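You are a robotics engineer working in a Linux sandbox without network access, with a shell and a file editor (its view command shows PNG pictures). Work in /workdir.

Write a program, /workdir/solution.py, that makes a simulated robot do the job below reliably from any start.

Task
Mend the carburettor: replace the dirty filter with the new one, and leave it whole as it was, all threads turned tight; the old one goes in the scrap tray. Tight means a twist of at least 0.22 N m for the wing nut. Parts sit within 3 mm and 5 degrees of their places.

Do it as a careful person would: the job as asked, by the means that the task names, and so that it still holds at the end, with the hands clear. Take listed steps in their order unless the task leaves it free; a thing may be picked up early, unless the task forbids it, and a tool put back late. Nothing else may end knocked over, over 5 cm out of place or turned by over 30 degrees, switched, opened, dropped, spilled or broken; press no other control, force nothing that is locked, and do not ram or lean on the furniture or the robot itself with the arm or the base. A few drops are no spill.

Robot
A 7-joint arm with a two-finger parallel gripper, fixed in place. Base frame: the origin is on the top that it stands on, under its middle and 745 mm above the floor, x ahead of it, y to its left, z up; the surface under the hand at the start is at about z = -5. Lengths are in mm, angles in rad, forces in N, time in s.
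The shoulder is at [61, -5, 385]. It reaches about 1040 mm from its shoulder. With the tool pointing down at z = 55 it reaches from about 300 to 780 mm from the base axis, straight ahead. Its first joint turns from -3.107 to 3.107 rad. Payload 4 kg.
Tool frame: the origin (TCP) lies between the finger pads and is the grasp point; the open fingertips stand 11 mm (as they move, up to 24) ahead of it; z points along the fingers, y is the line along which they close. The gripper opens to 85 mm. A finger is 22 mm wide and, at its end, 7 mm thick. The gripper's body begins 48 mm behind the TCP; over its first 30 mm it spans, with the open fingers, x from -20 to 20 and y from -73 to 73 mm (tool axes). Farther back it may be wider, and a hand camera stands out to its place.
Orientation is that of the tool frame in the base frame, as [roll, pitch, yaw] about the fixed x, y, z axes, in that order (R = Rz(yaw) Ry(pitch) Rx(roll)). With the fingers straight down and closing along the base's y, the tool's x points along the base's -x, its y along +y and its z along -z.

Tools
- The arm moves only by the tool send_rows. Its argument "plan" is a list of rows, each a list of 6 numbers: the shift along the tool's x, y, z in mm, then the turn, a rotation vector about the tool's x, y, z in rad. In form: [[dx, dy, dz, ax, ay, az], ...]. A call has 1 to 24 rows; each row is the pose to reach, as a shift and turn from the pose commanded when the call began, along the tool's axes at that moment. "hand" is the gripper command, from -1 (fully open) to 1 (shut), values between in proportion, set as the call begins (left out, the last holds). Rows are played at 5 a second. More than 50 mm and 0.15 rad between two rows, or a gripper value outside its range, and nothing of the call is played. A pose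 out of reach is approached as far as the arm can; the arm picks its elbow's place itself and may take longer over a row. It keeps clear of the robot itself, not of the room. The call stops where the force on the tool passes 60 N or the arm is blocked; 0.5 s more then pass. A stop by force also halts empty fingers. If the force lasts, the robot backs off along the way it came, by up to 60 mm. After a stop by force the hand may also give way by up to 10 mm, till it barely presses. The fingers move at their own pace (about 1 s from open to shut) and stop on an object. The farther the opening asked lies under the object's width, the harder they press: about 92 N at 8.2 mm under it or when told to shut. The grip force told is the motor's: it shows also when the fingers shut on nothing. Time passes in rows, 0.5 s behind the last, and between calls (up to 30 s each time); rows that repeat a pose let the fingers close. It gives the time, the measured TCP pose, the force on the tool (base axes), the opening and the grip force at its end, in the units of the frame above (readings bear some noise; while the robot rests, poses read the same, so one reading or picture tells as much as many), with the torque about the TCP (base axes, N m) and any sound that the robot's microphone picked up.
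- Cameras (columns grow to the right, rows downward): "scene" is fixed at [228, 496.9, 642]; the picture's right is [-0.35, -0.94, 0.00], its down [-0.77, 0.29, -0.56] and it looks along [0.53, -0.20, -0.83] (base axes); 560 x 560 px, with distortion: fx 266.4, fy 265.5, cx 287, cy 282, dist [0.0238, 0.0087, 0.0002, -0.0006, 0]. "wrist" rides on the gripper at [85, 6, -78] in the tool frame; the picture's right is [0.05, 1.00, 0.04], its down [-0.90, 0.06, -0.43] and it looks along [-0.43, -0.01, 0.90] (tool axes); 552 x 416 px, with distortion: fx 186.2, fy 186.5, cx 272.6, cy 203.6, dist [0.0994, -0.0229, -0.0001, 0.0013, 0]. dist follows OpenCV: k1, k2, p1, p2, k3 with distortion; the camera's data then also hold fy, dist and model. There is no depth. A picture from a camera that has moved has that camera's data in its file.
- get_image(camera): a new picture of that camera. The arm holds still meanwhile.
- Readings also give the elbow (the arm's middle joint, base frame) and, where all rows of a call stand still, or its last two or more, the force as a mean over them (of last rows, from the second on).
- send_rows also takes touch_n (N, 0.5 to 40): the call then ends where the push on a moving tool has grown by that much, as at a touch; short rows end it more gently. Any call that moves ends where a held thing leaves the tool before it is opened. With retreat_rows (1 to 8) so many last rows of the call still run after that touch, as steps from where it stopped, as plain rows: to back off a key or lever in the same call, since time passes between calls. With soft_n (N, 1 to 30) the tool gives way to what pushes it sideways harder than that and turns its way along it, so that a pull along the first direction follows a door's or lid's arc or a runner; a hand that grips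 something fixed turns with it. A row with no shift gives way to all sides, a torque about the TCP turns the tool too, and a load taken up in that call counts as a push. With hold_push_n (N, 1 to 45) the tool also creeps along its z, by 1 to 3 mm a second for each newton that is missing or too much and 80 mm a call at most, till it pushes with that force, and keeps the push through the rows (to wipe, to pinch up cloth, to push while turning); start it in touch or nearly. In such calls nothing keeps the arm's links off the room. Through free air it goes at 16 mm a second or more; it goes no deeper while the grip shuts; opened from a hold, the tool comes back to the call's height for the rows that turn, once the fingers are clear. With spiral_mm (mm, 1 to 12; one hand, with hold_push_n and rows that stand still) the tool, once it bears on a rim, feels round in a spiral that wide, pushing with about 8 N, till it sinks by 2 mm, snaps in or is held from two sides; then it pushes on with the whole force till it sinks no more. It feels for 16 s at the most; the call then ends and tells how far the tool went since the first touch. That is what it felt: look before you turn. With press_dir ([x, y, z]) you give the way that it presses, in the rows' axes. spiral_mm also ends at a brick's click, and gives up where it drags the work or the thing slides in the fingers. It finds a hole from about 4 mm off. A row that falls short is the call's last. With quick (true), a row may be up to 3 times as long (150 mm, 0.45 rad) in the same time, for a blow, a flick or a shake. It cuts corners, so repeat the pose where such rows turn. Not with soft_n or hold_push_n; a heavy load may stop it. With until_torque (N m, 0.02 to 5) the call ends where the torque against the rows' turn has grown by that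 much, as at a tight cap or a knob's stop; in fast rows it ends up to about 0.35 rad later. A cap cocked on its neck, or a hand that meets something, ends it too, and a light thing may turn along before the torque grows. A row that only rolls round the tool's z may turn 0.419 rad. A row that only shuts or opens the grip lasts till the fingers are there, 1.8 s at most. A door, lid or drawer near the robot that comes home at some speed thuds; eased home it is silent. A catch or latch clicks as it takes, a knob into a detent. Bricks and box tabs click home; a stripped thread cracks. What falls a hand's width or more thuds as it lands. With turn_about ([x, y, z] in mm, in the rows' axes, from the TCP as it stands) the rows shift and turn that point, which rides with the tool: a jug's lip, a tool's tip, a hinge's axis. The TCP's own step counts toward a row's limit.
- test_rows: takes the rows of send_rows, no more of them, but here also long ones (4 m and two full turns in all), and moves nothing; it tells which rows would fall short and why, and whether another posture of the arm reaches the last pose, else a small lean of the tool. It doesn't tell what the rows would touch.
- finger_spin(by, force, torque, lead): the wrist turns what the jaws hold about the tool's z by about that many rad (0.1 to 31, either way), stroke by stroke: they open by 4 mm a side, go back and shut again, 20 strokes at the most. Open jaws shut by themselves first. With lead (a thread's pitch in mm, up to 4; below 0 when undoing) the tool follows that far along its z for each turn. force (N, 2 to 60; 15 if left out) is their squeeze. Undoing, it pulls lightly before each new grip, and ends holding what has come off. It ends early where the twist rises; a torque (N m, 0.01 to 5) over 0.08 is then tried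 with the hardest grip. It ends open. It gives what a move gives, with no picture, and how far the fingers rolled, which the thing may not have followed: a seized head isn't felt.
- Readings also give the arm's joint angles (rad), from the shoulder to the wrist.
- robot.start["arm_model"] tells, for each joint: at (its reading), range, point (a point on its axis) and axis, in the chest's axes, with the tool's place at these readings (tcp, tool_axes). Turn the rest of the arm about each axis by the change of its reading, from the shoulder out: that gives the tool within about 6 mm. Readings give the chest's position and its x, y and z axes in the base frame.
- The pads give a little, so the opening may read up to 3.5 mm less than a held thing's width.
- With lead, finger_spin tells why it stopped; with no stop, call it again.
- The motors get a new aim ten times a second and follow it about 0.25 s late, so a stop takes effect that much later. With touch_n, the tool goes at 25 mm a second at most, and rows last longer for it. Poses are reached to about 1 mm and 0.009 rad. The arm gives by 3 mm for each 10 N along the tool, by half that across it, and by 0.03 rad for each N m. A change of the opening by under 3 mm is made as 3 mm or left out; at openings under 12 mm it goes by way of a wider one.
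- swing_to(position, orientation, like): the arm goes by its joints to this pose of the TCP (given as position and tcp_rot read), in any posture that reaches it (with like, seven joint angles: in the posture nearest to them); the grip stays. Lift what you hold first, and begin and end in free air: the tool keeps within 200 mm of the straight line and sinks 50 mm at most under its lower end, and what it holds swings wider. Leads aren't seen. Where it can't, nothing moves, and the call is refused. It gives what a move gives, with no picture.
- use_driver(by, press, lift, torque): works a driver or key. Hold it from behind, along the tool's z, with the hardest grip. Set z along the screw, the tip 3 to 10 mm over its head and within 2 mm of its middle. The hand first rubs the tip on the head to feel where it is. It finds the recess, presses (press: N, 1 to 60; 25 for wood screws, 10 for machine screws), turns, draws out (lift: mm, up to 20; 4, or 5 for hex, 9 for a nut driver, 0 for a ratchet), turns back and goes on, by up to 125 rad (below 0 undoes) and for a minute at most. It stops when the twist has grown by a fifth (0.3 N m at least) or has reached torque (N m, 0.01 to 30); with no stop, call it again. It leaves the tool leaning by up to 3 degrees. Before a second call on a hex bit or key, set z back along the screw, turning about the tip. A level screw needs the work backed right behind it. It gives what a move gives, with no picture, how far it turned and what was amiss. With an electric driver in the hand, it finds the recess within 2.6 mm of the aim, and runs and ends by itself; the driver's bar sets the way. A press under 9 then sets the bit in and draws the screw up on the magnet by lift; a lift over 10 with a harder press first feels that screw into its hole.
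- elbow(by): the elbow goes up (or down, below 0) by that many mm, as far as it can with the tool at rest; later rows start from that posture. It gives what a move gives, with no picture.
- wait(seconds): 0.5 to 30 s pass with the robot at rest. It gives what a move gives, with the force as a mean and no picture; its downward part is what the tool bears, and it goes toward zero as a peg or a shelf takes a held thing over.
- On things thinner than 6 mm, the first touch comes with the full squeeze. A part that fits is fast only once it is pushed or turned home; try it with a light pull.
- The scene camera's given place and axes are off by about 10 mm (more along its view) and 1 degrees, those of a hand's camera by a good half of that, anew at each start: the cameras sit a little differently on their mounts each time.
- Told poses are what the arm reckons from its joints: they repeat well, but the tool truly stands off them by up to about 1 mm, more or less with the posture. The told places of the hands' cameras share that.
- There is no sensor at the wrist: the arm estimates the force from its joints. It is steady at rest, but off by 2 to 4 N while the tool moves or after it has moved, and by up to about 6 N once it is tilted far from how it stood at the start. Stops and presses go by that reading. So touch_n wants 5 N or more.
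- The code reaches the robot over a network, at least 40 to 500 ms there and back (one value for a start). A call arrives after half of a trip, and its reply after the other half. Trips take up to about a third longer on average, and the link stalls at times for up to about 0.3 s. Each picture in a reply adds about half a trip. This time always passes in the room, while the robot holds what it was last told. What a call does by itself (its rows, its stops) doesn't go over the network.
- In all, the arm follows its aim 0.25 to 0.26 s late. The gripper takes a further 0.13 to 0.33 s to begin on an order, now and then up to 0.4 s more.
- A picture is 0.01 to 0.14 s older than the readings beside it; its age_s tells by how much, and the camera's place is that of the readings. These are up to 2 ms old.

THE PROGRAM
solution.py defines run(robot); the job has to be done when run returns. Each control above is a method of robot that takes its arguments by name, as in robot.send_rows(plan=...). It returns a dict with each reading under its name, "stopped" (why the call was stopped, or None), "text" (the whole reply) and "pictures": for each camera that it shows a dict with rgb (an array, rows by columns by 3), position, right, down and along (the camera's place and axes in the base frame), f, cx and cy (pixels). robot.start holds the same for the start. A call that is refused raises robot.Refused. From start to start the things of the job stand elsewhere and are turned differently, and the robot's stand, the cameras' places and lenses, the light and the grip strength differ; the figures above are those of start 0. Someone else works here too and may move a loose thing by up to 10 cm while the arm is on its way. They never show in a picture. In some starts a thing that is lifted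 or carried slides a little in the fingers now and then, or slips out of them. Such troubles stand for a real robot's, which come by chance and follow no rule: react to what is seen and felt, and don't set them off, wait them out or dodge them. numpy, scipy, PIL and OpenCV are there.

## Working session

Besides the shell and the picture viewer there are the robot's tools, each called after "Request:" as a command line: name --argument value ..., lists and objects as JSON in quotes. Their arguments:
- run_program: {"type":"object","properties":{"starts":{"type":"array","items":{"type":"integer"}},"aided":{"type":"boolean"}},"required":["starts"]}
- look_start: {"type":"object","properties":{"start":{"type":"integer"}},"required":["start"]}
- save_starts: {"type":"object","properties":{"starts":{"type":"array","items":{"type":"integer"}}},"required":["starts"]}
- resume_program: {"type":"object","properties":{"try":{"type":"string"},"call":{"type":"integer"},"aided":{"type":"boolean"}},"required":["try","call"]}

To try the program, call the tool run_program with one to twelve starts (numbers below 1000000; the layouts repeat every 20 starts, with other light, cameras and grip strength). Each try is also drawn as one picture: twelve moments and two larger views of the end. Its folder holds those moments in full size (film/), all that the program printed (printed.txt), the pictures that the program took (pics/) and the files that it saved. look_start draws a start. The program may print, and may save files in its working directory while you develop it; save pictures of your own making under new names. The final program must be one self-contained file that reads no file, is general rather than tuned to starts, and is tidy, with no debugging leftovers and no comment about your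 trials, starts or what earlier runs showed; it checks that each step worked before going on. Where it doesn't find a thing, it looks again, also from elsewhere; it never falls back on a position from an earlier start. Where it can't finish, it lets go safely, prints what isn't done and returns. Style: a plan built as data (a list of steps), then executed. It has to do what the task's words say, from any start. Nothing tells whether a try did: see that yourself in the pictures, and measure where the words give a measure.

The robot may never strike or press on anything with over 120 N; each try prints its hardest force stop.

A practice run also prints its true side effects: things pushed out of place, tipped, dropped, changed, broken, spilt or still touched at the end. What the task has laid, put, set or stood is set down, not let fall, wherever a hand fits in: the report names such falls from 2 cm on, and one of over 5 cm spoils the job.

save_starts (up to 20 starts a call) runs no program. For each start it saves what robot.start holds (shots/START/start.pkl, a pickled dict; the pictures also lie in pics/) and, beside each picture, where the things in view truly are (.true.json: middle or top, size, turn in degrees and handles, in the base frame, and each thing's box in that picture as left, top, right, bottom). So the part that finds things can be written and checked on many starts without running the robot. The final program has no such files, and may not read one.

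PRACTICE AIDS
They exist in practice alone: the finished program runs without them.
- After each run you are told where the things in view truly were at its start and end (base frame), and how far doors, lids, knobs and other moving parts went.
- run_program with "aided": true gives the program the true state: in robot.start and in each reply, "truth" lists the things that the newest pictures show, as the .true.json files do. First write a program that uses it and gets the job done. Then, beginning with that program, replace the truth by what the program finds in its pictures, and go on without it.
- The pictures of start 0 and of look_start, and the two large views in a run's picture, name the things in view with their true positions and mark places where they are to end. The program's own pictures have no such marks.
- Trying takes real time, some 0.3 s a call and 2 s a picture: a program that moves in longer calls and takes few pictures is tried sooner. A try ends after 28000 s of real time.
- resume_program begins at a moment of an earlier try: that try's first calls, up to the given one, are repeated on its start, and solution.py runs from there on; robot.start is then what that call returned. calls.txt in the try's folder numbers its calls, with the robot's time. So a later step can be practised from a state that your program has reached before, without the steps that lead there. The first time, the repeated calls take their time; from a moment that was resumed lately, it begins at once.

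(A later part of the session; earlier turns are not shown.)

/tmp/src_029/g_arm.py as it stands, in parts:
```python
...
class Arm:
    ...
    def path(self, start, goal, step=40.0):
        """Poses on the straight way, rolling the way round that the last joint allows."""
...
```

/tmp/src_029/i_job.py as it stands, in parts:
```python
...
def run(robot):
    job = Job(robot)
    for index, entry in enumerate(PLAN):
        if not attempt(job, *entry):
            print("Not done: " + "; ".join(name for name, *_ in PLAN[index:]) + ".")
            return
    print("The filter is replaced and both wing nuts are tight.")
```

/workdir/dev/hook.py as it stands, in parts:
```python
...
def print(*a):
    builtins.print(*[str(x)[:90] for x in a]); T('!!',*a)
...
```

Request:
run_program --starts '[100,101,102,103,104,105,106,107,108,109]'

```text
start 100: the program ran to its end; ended at 1194 s after 525 calls; force stops 0; side effects: none; picture: runs/030_start100/film.png
truly, at the start (base frame, mm): new filter middle [766.0, 82.0, 16.0], turned -100.0 degrees; air cleaner lid middle [580.0, 251.0, 116.0], turned 130.0 degrees; wing nut middle [617.0, 207.0, 122.0], turned 25.0 degrees; wing nut middle [542.0, 295.0, 122.0], turned 130.0 degrees; dirty filter middle [580.0, 251.0, 88.0], turned 130.0 degrees; scrap tray top [431.0, 445.0, -1.0], turned 113.0 degrees; carburettor leaflet middle [285.0, 111.0, 127.0], turned 128.0 degrees
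truly, at the end (base frame, mm): new filter middle [580.0, 251.0, 88.0], turned 130.0 degrees; air cleaner lid middle [580.0, 251.0, 116.0], turned 130.0 degrees; wing nut middle [617.0, 207.0, 122.0], turned 77.0 degrees; wing nut middle [542.0, 295.0, 122.0], turned 101.0 degrees; dirty filter middle [434.0, 456.0, 20.0], turned -66.0 degrees; scrap tray top [431.0, 445.0, -1.0], turned 113.0 degrees; carburettor leaflet middle [285.0, 111.0, 127.0], turned 128.0 degrees; scrap tray middle [431.0, 445.0, 10.0], turned 113.0 degrees
truly, parts that move: blue kit box inner wall turns from 90 (shut) to 0 (open) degrees: -0 at the start, -0 to -0 on the way, -0 at the end; blue kit box left front ear turns from 90 (shut) to 0 (open) degrees: -0 at the start, -0 to -0 on the way, -0 at the end; blue kit box front wall turns from 90 (shut) to 0 (open) degrees: -0 at the start, -0 to -0 on the way, -0 at the end; blue kit box wall top turns from 90 (shut) to 0 (open) degrees: -0 at the start, -0 to -0 on the way, -0 at the end
The filter is replaced and both wing nuts are tight.

start 101: the program ran to its end; ended at 1001 s after 436 calls; force stops 0; side effects: none; picture: runs/030_start101/film.png
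truly, at the start (base frame, mm): new filter middle [526.0, -394.0, 15.0], turned -121.0 degrees; air cleaner lid middle [585.0, -231.0, 114.0], turned 92.0 degrees; wing nut middle [587.0, -288.0, 120.0], turned 92.0 degrees; wing nut middle [582.0, -174.0, 121.0], turned -126.0 degrees; dirty filter middle [585.0, -231.0, 86.0], turned 92.0 degrees; scrap tray top [576.0, 35.0, -2.0], turned 96.0 degrees; hub bearing middle [104.0, -376.0, 6.0], turned -106.0 degrees; carburettor leaflet middle [273.0, -138.0, 127.0], turned 90.0 degrees; blue kit box left front ear middle [88.0, -438.0, -4.0], turned to -0.0 degrees (shut 90.0, open 0.0); kit box leaflet middle [339.0, -621.0, 127.0], turned -88.0 degrees; axle nut middle [2.0, -344.0, 4.0], turned 55.0 degrees; blue kit box left side middle [108.0, -544.0, -4.0], turned to 0.0 degrees (shut 90.0, open 0.0)
truly, at the end (base frame, mm): new filter middle [585.0, -231.0, 86.0], turned 92.0 degrees; air cleaner lid middle [586.0, -231.0, 114.0], turned 92.0 degrees; wing nut middle [587.0, -288.0, 120.0], turned 11.0 degrees; wing nut middle [582.0, -174.0, 120.0], turned -173.0 degrees; dirty filter middle [582.0, 44.0, 20.0], turned -84.0 degrees; scrap tray top [576.0, 35.0, -2.0], turned 96.0 degrees; carburettor leaflet middle [273.0, -138.0, 127.0], turned 90.0 degrees; scrap tray middle [576.0, 35.0, 10.0], turned 96.0 degrees
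truly, parts that move: blue kit box left front ear turns from 90 (shut) to 0 (open) degrees: -0 at the start, -0 to -0 on the way, -0 at the end; blue kit box left side turns from 90 (shut) to 0 (open) degrees: 0 at the start, 0 to 0 on the way, 0 at the end; blue kit box left back ear turns from 90 (shut) to 0 (open) degrees: 0 at the start, 0 to 0 on the way, 0 at the end; blue kit box left lid wing turns from 90 (shut) to 0 (open) degrees: 0 at the start, 0 to 0 on the way, 0 at the end; blue kit box front wall turns from 90 (shut) to 0 (open) degrees: -0 at the start, -0 to -0 on the way, -0 at the end
The filter is replaced and both wing nuts are tight.

start 102: the program ran to its end; ended at 1167 s after 518 calls; force stops 0; side effects: none; picture: runs/030_start102/film.png
truly, at the start (base frame, mm): new filter middle [767.0, 74.0, 13.0], turned 18.0 degrees; air cleaner lid middle [616.0, 224.0, 114.0], turned 132.0 degrees; wing nut middle [655.0, 180.0, 119.0], turned 132.0 degrees; wing nut middle [577.0, 268.0, 121.0], turned -129.0 degrees; dirty filter middle [616.0, 224.0, 85.0], turned 132.0 degrees; scrap tray top [469.0, 438.0, -5.0], turned 141.0 degrees; carburettor leaflet middle [298.0, 178.0, 124.0], turned 133.0 degrees
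truly, at the end (base frame, mm): new filter middle [617.0, 224.0, 85.0], turned -48.0 degrees; air cleaner lid middle [616.0, 224.0, 114.0], turned 132.0 degrees; wing nut middle [655.0, 180.0, 119.0], turned -108.0 degrees; wing nut middle [577.0, 268.0, 119.0], turned -110.0 degrees; dirty filter middle [470.0, 440.0, 17.0], turned 141.0 degrees; scrap tray top [469.0, 438.0, -5.0], turned 141.0 degrees; carburettor leaflet middle [298.0, 178.0, 124.0], turned 133.0 degrees; scrap tray middle [469.0, 438.0, 7.0], turned 141.0 degrees
truly, parts that move: blue kit box left front ear turns from 90 (shut) to 0 (open) degrees: -0 at the start, -0 to -0 on the way, -0 at the end; blue kit box left side turns from 90 (shut) to 0 (open) degrees: 0 at the start, 0 to 0 on the way, 0 at the end; blue kit box left back ear turns from 90 (shut) to 0 (open) degrees: 0 at the start, 0 to 0 on the way, 0 at the end; blue kit box left lid wing turns from 90 (shut) to 0 (open) degrees: 0 at the start, 0 to 0 on the way, 0 at the end
put the dirty filter in the scrap tray: the dirty filter has slid far in the fingers
The filter is replaced and both wing nuts are tight.

start 103: the program ran to its end; ended at 1195 s after 506 calls; force stops 0; side effects: none; picture: runs/030_start103/film.png
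truly, at the start (base frame, mm): new filter middle [585.0, -377.0, 13.0], turned -68.0 degrees; air cleaner lid middle [590.0, -204.0, 110.0], turned 96.0 degrees; wing nut middle [595.0, -260.0, 116.0], turned -111.0 degrees; wing nut middle [584.0, -148.0, 116.0], turned 96.0 degrees; dirty filter middle [590.0, -204.0, 82.0], turned 96.0 degrees; scrap tray top [560.0, 54.0, -4.0], turned 105.0 degrees; scrap tray middle [560.0, 54.0, 6.0], turned 105.0 degrees; carburettor leaflet middle [264.0, -92.0, 125.0], turned 92.0 degrees
truly, at the end (base frame, mm): new filter middle [589.0, -203.0, 82.0], turned 96.0 degrees; air cleaner lid middle [590.0, -203.0, 110.0], turned 96.0 degrees; wing nut middle [595.0, -260.0, 116.0], turned -154.0 degrees; wing nut middle [584.0, -148.0, 116.0], turned -136.0 degrees; dirty filter middle [561.0, 47.0, 17.0], turned 104.0 degrees; scrap tray top [560.0, 54.0, -4.0], turned 105.0 degrees; carburettor leaflet middle [264.0, -92.0, 125.0], turned 92.0 degrees; scrap tray middle [560.0, 54.0, 6.0], turned 105.0 degrees
truly, parts that move: blue kit box left front ear turns from 90 (shut) to 0 (open) degrees: -0 at the start, -0 to -0 on the way, -0 at the end; blue kit box left side turns from 90 (shut) to 0 (open) degrees: 0 at the start, 0 to 0 on the way, 0 at the end
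The filter is replaced and both wing nuts are tight.

start 104: the program ran to its end; ended at 1117 s after 507 calls; force stops 0; side effects: none; picture: runs/030_start104/film.png
truly, at the start (base frame, mm): new filter middle [663.0, -485.0, 12.0], turned 125.0 degrees; air cleaner lid middle [627.0, -281.0, 111.0], turned 86.0 degrees; wing nut middle [623.0, -339.0, 117.0], turned -171.0 degrees; wing nut middle [632.0, -224.0, 118.0], turned 52.0 degrees; dirty filter middle [627.0, -281.0, 83.0], turned 86.0 degrees; scrap tray top [642.0, -17.0, -6.0], turned 87.0 degrees; carburettor leaflet middle [375.0, -142.0, 123.0], turned 97.0 degrees; scrap tray middle [642.0, -17.0, 6.0], turned 87.0 degrees
truly, at the end (base frame, mm): new filter middle [628.0, -281.0, 83.0], turned -94.0 degrees; air cleaner lid middle [628.0, -281.0, 111.0], turned 86.0 degrees; wing nut middle [623.0, -339.0, 117.0], turned -139.0 degrees; wing nut middle [632.0, -224.0, 117.0], turned -137.0 degrees; dirty filter middle [643.0, -16.0, 16.0], turned -93.0 degrees; scrap tray top [642.0, -17.0, -6.0], turned 87.0 degrees; carburettor leaflet middle [375.0, -142.0, 123.0], turned 97.0 degrees; scrap tray middle [642.0, -17.0, 6.0], turned 87.0 degrees
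truly, parts that move: blue kit box left front ear turns from 90 (shut) to 0 (open) degrees: -0 at the start, -0 to -0 on the way, -0 at the end; blue kit box inner wall turns from 90 (shut) to 0 (open) degrees: -0 at the start, -0 to -0 on the way, -0 at the end; blue kit box wall top turns from 90 (shut) to 0 (open) degrees: -0 at the start, -0 to -0 on the way, -0 at the end; blue kit box front wall turns from 90 (shut) to 0 (open) degrees: -0 at the start, -0 to -0 on the way, -0 at the end; blue kit box left side turns from 90 (shut) to 0 (open) degrees: 0 at the start, 0 to 0 on the way, 0 at the end
The filter is replaced and both wing nuts are tight.

start 105: the program ran to its end; ended at 1048 s after 474 calls; force stops 0; side effects: none; picture: runs/030_start105/film.png
truly, at the start (base frame, mm): 
truly, at the end (base frame, mm): new filter middle [570.0, -283.0, 90.0], turned 89.0 degrees; air cleaner lid middle [570.0, -283.0, 120.0], turned 89.0 degrees; wing nut middle [568.0, -342.0, 126.0], turned 163.0 degrees; wing nut middle [571.0, -223.0, 126.0], turned -171.0 degrees; dirty filter middle [583.0, -16.0, 21.0], turned 79.0 degrees; scrap tray top [583.0, -17.0, -2.0], turned 80.0 degrees; carburettor leaflet middle [347.0, -190.0, 127.0], turned 80.0 degrees; scrap tray middle [583.0, -17.0, 10.0], turned 80.0 degrees
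truly, parts that move: blue kit box left front ear turns from 90 (shut) to 0 (open) degrees: -0 at the start, -0 to -0 on the way, -0 at the end; blue kit box left side turns from 90 (shut) to 0 (open) degrees: 0 at the start, 0 to 0 on the way, 0 at the end
The filter is replaced and both wing nuts are tight.

start 106: the program ran to its end; ended at 1086 s after 463 calls; force stops 0; side effects: none; picture: runs/030_start106/film.png
truly, at the start (base frame, mm): new filter middle [159.0, -776.0, 20.0], turned -53.0 degrees; air cleaner lid middle [271.0, -634.0, 124.0], turned 44.0 degrees; wing nut middle [228.0, -676.0, 130.0], turned 44.0 degrees; wing nut middle [315.0, -593.0, 131.0], turned 79.0 degrees; dirty filter middle [271.0, -634.0, 94.0], turned 44.0 degrees; scrap tray top [464.0, -497.0, 2.0], turned 56.0 degrees; carburettor leaflet middle [210.0, -395.0, 131.0], turned 35.0 degrees; scrap tray middle [464.0, -497.0, 13.0], turned 56.0 degrees
truly, at the end (base frame, mm): air cleaner lid middle [272.0, -634.0, 124.0], turned 43.0 degrees; wing nut middle [228.0, -676.0, 130.0], turned 38.0 degrees; wing nut middle [315.0, -593.0, 130.0], turned -78.0 degrees; dirty filter middle [452.0, -494.0, 24.0], turned 56.0 degrees; scrap tray top [464.0, -497.0, 2.0], turned 56.0 degrees; carburettor leaflet middle [210.0, -395.0, 131.0], turned 35.0 degrees; scrap tray middle [464.0, -497.0, 13.0], turned 56.0 degrees
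truly, parts that move: blue kit box inner wall turns from 90 (shut) to 0 (open) degrees: -0 at the start, -0 to -0 on the way, -0 at the end; blue kit box wall top turns from 90 (shut) to 0 (open) degrees: -0 at the start, -0 to -0 on the way, -0 at the end; blue kit box left front ear turns from 90 (shut) to 0 (open) degrees: -0 at the start, -0 to -0 on the way, -0 at the end; blue kit box front wall turns from 90 (shut) to 0 (open) degrees: -0 at the start, -0 to -0 on the way, -0 at the end
The filter is replaced and both wing nuts are tight.

start 107: the program ran to its end; ended at 1166 s after 529 calls; force stops 0; side effects: none; picture: runs/030_start107/film.png
truly, at the start (base frame, mm): new filter middle [569.0, -423.0, 13.0], turned -44.0 degrees; air cleaner lid middle [568.0, -175.0, 112.0], turned 95.0 degrees; wing nut middle [573.0, -232.0, 117.0], turned 95.0 degrees; wing nut middle [562.0, -118.0, 117.0], turned 95.0 degrees; dirty filter middle [568.0, -175.0, 83.0], turned 95.0 degrees; scrap tray top [560.0, 59.0, -5.0], turned 91.0 degrees; kit box leaflet middle [343.0, -578.0, 124.0], turned -85.0 degrees; hub bearing middle [91.0, -334.0, 2.0], turned -140.0 degrees; blue kit box left front ear middle [105.0, -414.0, -7.0], turned to -0.0 degrees (shut 90.0, open 0.0); blue kit box left side middle [138.0, -516.0, -7.0], turned to 0.0 degrees (shut 90.0, open 0.0); dust cap middle [77.0, -222.0, 2.0], turned -53.0 degrees; carburettor leaflet middle [276.0, -73.0, 124.0], turned 108.0 degrees; blue kit box left back ear middle [170.0, -617.0, -7.0], turned to 0.0 degrees (shut 90.0, open 0.0); grease pot middle [13.0, -267.0, 4.0], turned -33.0 degrees; blue kit box front wall middle [0.0, -449.0, -7.0], turned to -0.0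 degrees (shut 90.0, open 0.0)
truly, at the end (base frame, mm): new filter middle [568.0, -175.0, 83.0], turned 96.0 degrees; air cleaner lid middle [568.0, -176.0, 112.0], turned 96.0 degrees; wing nut middle [573.0, -232.0, 117.0], turned -166.0 degrees; wing nut middle [562.0, -118.0, 117.0], turned -153.0 degrees; dirty filter middle [556.0, 59.0, 17.0], turned 90.0 degrees; scrap tray top [560.0, 59.0, -5.0], turned 91.0 degrees; carburettor leaflet middle [276.0, -73.0, 124.0], turned 108.0 degrees; scrap tray middle [560.0, 59.0, 7.0], turned 91.0 degrees
truly, parts that move: blue kit box left front ear turns from 90 (shut) to 0 (open) degrees: -0 at the start, -0 to -0 on the way, -0 at the end; blue kit box left side turns from 90 (shut) to 0 (open) degrees: 0 at the start, 0 to 0 on the way, 0 at the end; blue kit box left back ear turns from 90 (shut) to 0 (open) degrees: 0 at the start, 0 to 0 on the way, 0 at the end; blue kit box front wall turns from 90 (shut) to 0 (open) degrees: -0 at the start, -0 to -0 on the way, -0 at the end; blue kit box left lid wing turns from 90 (shut) to 0 (open) degrees: 0 at the start, 0 to 0 on the way, 0 at the end; blue kit box back wall turns from 90 (shut) to 0 (open) degrees: -0 at the start, -0 to -0 on the way, -0 at the end
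screw the left wing nut tight: the fingers miss the left wing nut
The filter is replaced and both wing nuts are tight.

start 108: the program ran to its end; ended at 1013 s after 456 calls; force stops 0; side effects: none; picture: runs/030_start108/film.png
truly, at the start (base frame, mm): new filter middle [702.0, -229.0, 21.0], turned -155.0 degrees; air cleaner lid middle [621.0, -85.0, 122.0], turned 95.0 degrees; wing nut middle [626.0, -144.0, 129.0], turned 60.0 degrees; wing nut middle [616.0, -27.0, 128.0], turned 6.0 degrees; dirty filter middle [621.0, -85.0, 93.0], turned 95.0 degrees; scrap tray top [611.0, 149.0, 4.0], turned 99.0 degrees; carburettor leaflet middle [310.0, -43.0, 132.0], turned 97.0 degrees
truly, at the end (base frame, mm): new filter middle [622.0, -85.0, 93.0], turned 95.0 degrees; air cleaner lid middle [621.0, -85.0, 122.0], turned 95.0 degrees; wing nut middle [626.0, -144.0, 128.0], turned -155.0 degrees; wing nut middle [616.0, -27.0, 128.0], turned 50.0 degrees; dirty filter middle [610.0, 140.0, 25.0], turned 99.0 degrees; scrap tray top [611.0, 149.0, 4.0], turned 99.0 degrees; carburettor leaflet middle [310.0, -43.0, 132.0], turned 97.0 degrees; scrap tray middle [611.0, 149.0, 15.0], turned 99.0 degrees
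truly, parts that move: blue kit box left front ear turns from 90 (shut) to 0 (open) degrees: -0 at the start, -0 to -0 on the way, -0 at the end; blue kit box left side turns from 90 (shut) to 0 (open) degrees: 0 at the start, 0 to 0 on the way, 0 at the end; blue kit box inner wall turns from 90 (shut) to 0 (open) degrees: 0 at the start, 0 to 0 on the way, 0 at the end; blue kit box wall top turns from 90 (shut) to 0 (open) degrees: -0 at the start, -0 to -0 on the way, -0 at the end; blue kit box front wall turns from 90 (shut) to 0 (open) degrees: -0 at the start, -0 to -0 on the way, -0 at the end; blue kit box left back ear turns from 90 (shut) to 0 (open) degrees: 0 at the start, 0 to 0 on the way, 0 at the end
The filter is replaced and both wing nuts are tight.

start 109: the program ran to its end; ended at 1088 s after 527 calls; force stops 0; side effects: none; picture: runs/030_start109/film.png
truly, at the start (base frame, mm): new filter middle [587.0, -425.0, 15.0], turned 102.0 degrees; air cleaner lid middle [571.0, -178.0, 116.0], turned 93.0 degrees; wing nut middle [573.0, -236.0, 123.0], turned 174.0 degrees; wing nut middle [568.0, -120.0, 121.0], turned -148.0 degrees; dirty filter middle [571.0, -178.0, 87.0], turned 92.0 degrees; scrap tray top [559.0, 60.0, -3.0], turned 101.0 degrees; carburettor leaflet middle [290.0, -108.0, 125.0], turned 95.0 degrees; kit box leaflet middle [326.0, -569.0, 125.0], turned -88.0 degrees
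truly, at the end (base frame, mm): new filter middle [571.0, -178.0, 87.0], turned -88.0 degrees; air cleaner lid middle [571.0, -178.0, 116.0], turned 93.0 degrees; wing nut middle [573.0, -236.0, 121.0], turned -178.0 degrees; wing nut middle [568.0, -120.0, 121.0], turned -154.0 degrees; dirty filter middle [569.0, 51.0, 19.0], turned -79.0 degrees; scrap tray top [559.0, 60.0, -3.0], turned 101.0 degrees; carburettor leaflet middle [290.0, -108.0, 125.0], turned 95.0 degrees; scrap tray middle [559.0, 60.0, 9.0], turned 101.0 degrees
truly, parts that move: blue kit box left side turns from 90 (shut) to 0 (open) degrees: 0 at the start, 0 to 0 on the way, 0 at the end; blue kit box left front ear turns from 90 (shut) to 0 (open) degrees: -0 at the start, -0 to -0 on the way, -0 at the end; blue kit box left back ear turns from 90 (shut) to 0 (open) degrees: 0 at the start, 0 to 0 on the way, 0 at the end
The filter is replaced and both wing nuts are tight.
```

View /workdir/runs/030_start106/film.png

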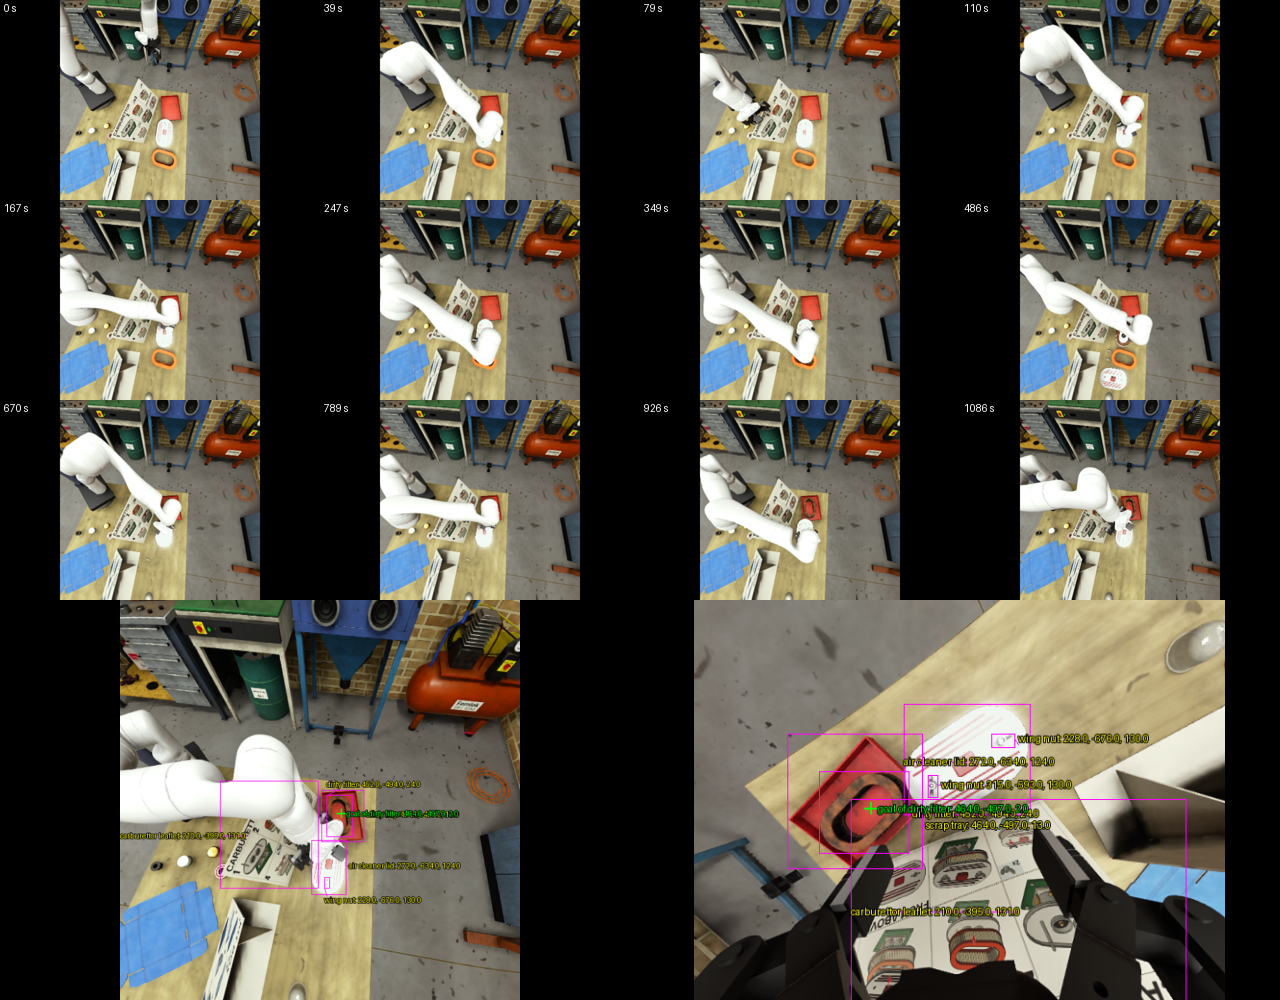

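```bash
cd /workdir && ls runs/030_start106 runs/030_start106/film; tail -14 runs/030_start106/calls.txt | cut -c1-220
```

```text
runs/030_start106:
calls.txt
film
film.png
pics
printed.txt
solution.py

runs/030_start106/film:
00_0s.png
01_39s.png
02_79s.png
03_110s.png
04_167s.png
05_247s.png
06_349s.png
07_486s.png
08_670s.png
09_789s.png
10_926s.png
11_1086s.png
450 1063.7 s send_rows
451 1064.8 s send_rows
452 1066.4 s send_rows
453 1068.3 s send_rows
454 1069.9 s send_rows
455 1074.4 s send_rows
456 1075.6 s send_rows
457 1077.4 s send_rows
458 1077.8 s get_image
459 1079.9 s send_rows
460 1080.2 s get_image
461 1083.3 s send_rows
462 1085.8 s send_rows
463 1086.1 s get_image
```

```bash
cd /workdir && python3 - <<'EOF'
import sys,glob,cv2; sys.path.insert(0,'dev')
import numpy as np
def sheet(run,a,b):
    fs=sorted(glob.glob(f'runs/{run}/pics/*wrist.png')); print(len(fs))
    ims=[]
    for i in range(a,b):
        im=cv2.resize(cv2.imread(fs[i]),None,fx=.5,fy=.5,interpolation=cv2.INTER_AREA); cv2.putText(im,f'{run[-3:]} {i}',(3,15),0,.5,(0,255,0),2); ims.append(im)
    return ims
ims=sheet('030_start106',51,57)+sheet('030_start107',59,71)
cv2.imwrite('/tmp/m.png',np.vstack([np.hstack(ims[k:k+6]) for k in range(0,18,6)]))
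EOF
```

```text
65
67Traceback (most recent call last):
  File "<stdin>", line 9, in <module>
  File "<stdin>", line 7, in sheet
IndexError: list index out of range
```

View /tmp/m.png

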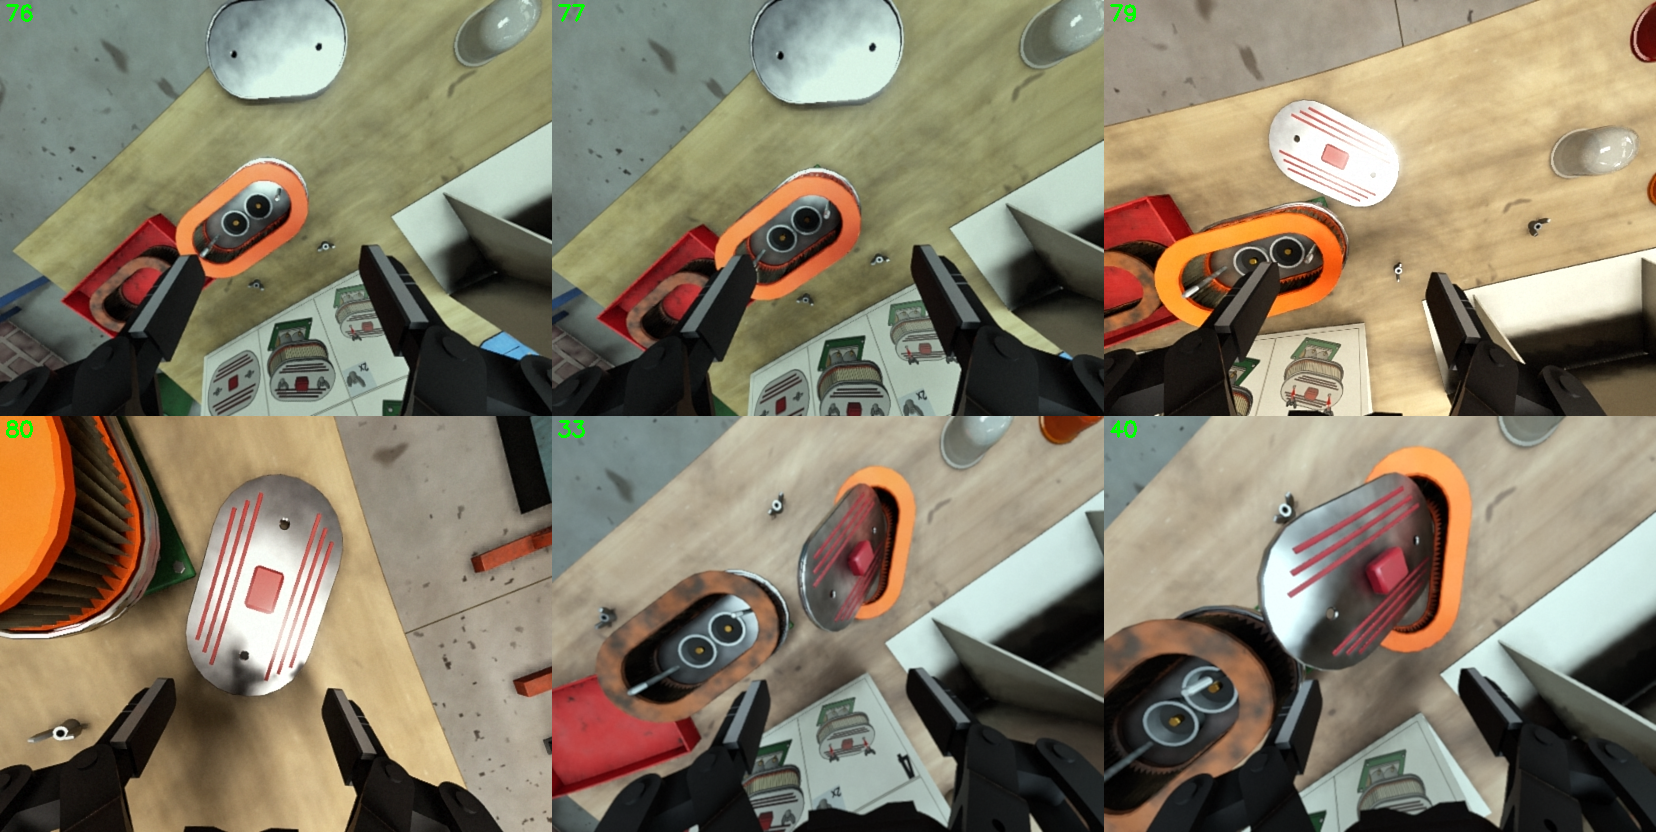

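```bash
cd /workdir && cat > dev/sheet.py <<'EOF'
import sys,glob,cv2,numpy as np
ims=[]; A=sys.argv[1:]
for run,a,b in zip(A[::3],A[1::3],A[2::3]):
    fs=sorted(glob.glob(f'/workdir/runs/{run}/pics/*wrist.png')); print(run,len(fs))
    for i in range(int(a),min(int(b),len(fs))):
        im=cv2.resize(cv2.imread(fs[i]),None,fx=.5,fy=.5,interpolation=cv2.INTER_AREA); cv2.putText(im,f'{run[-3:]} {i}',(3,15),0,.5,(0,255,0),2); ims.append(im)
while len(ims)%6: ims.append(ims[0]*0)
cv2.imwrite('/tmp/m.png',np.vstack([np.hstack(ims[k:k+6]) for k in range(0,len(ims),6)]))
EOF
python3 dev/sheet.py 030_start106 50 56 030_start107 55 67
```

```text
030_start106 65
030_start107 67
```

View /tmp/m.png

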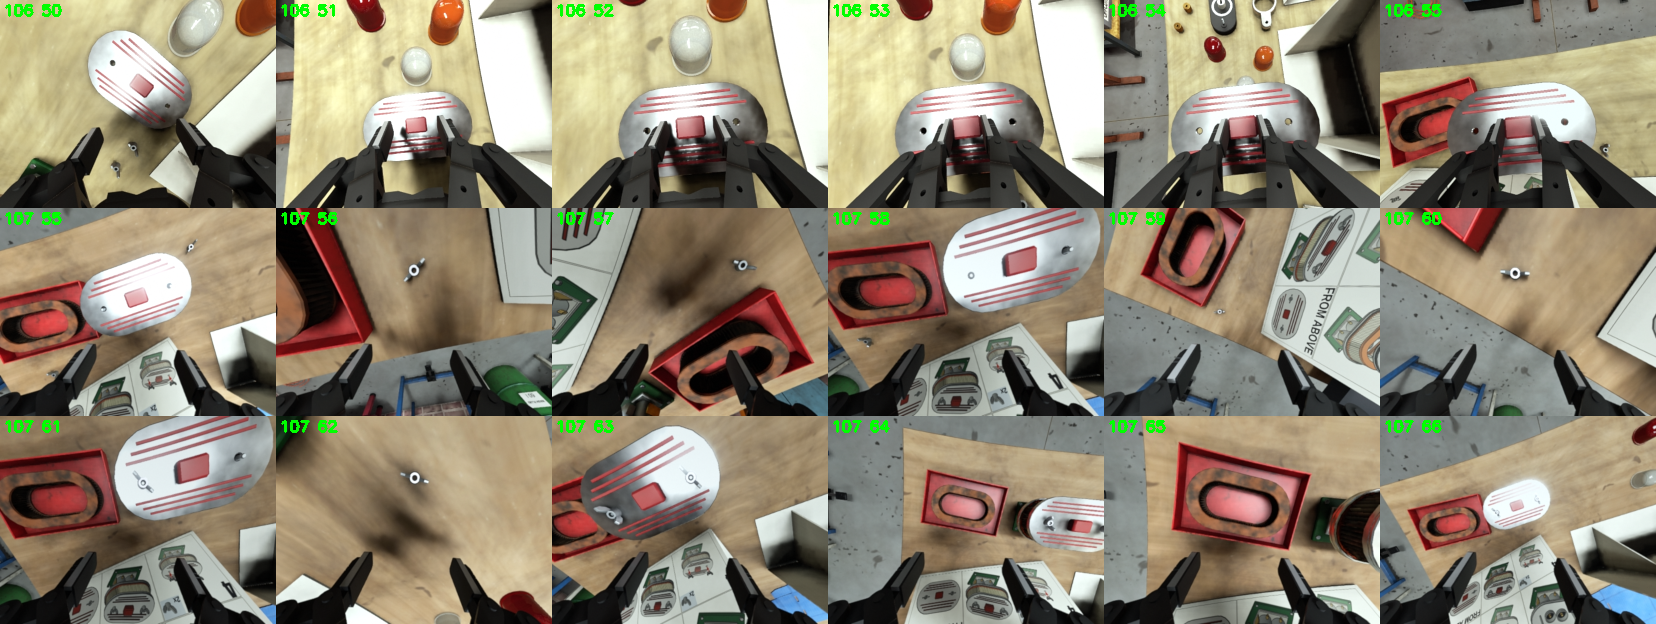

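```bash
cd /workdir && python3 dev/sheet.py 030_start106 47 50 030_start102 39 48
```

```text
030_start106 65
030_start102 74
```

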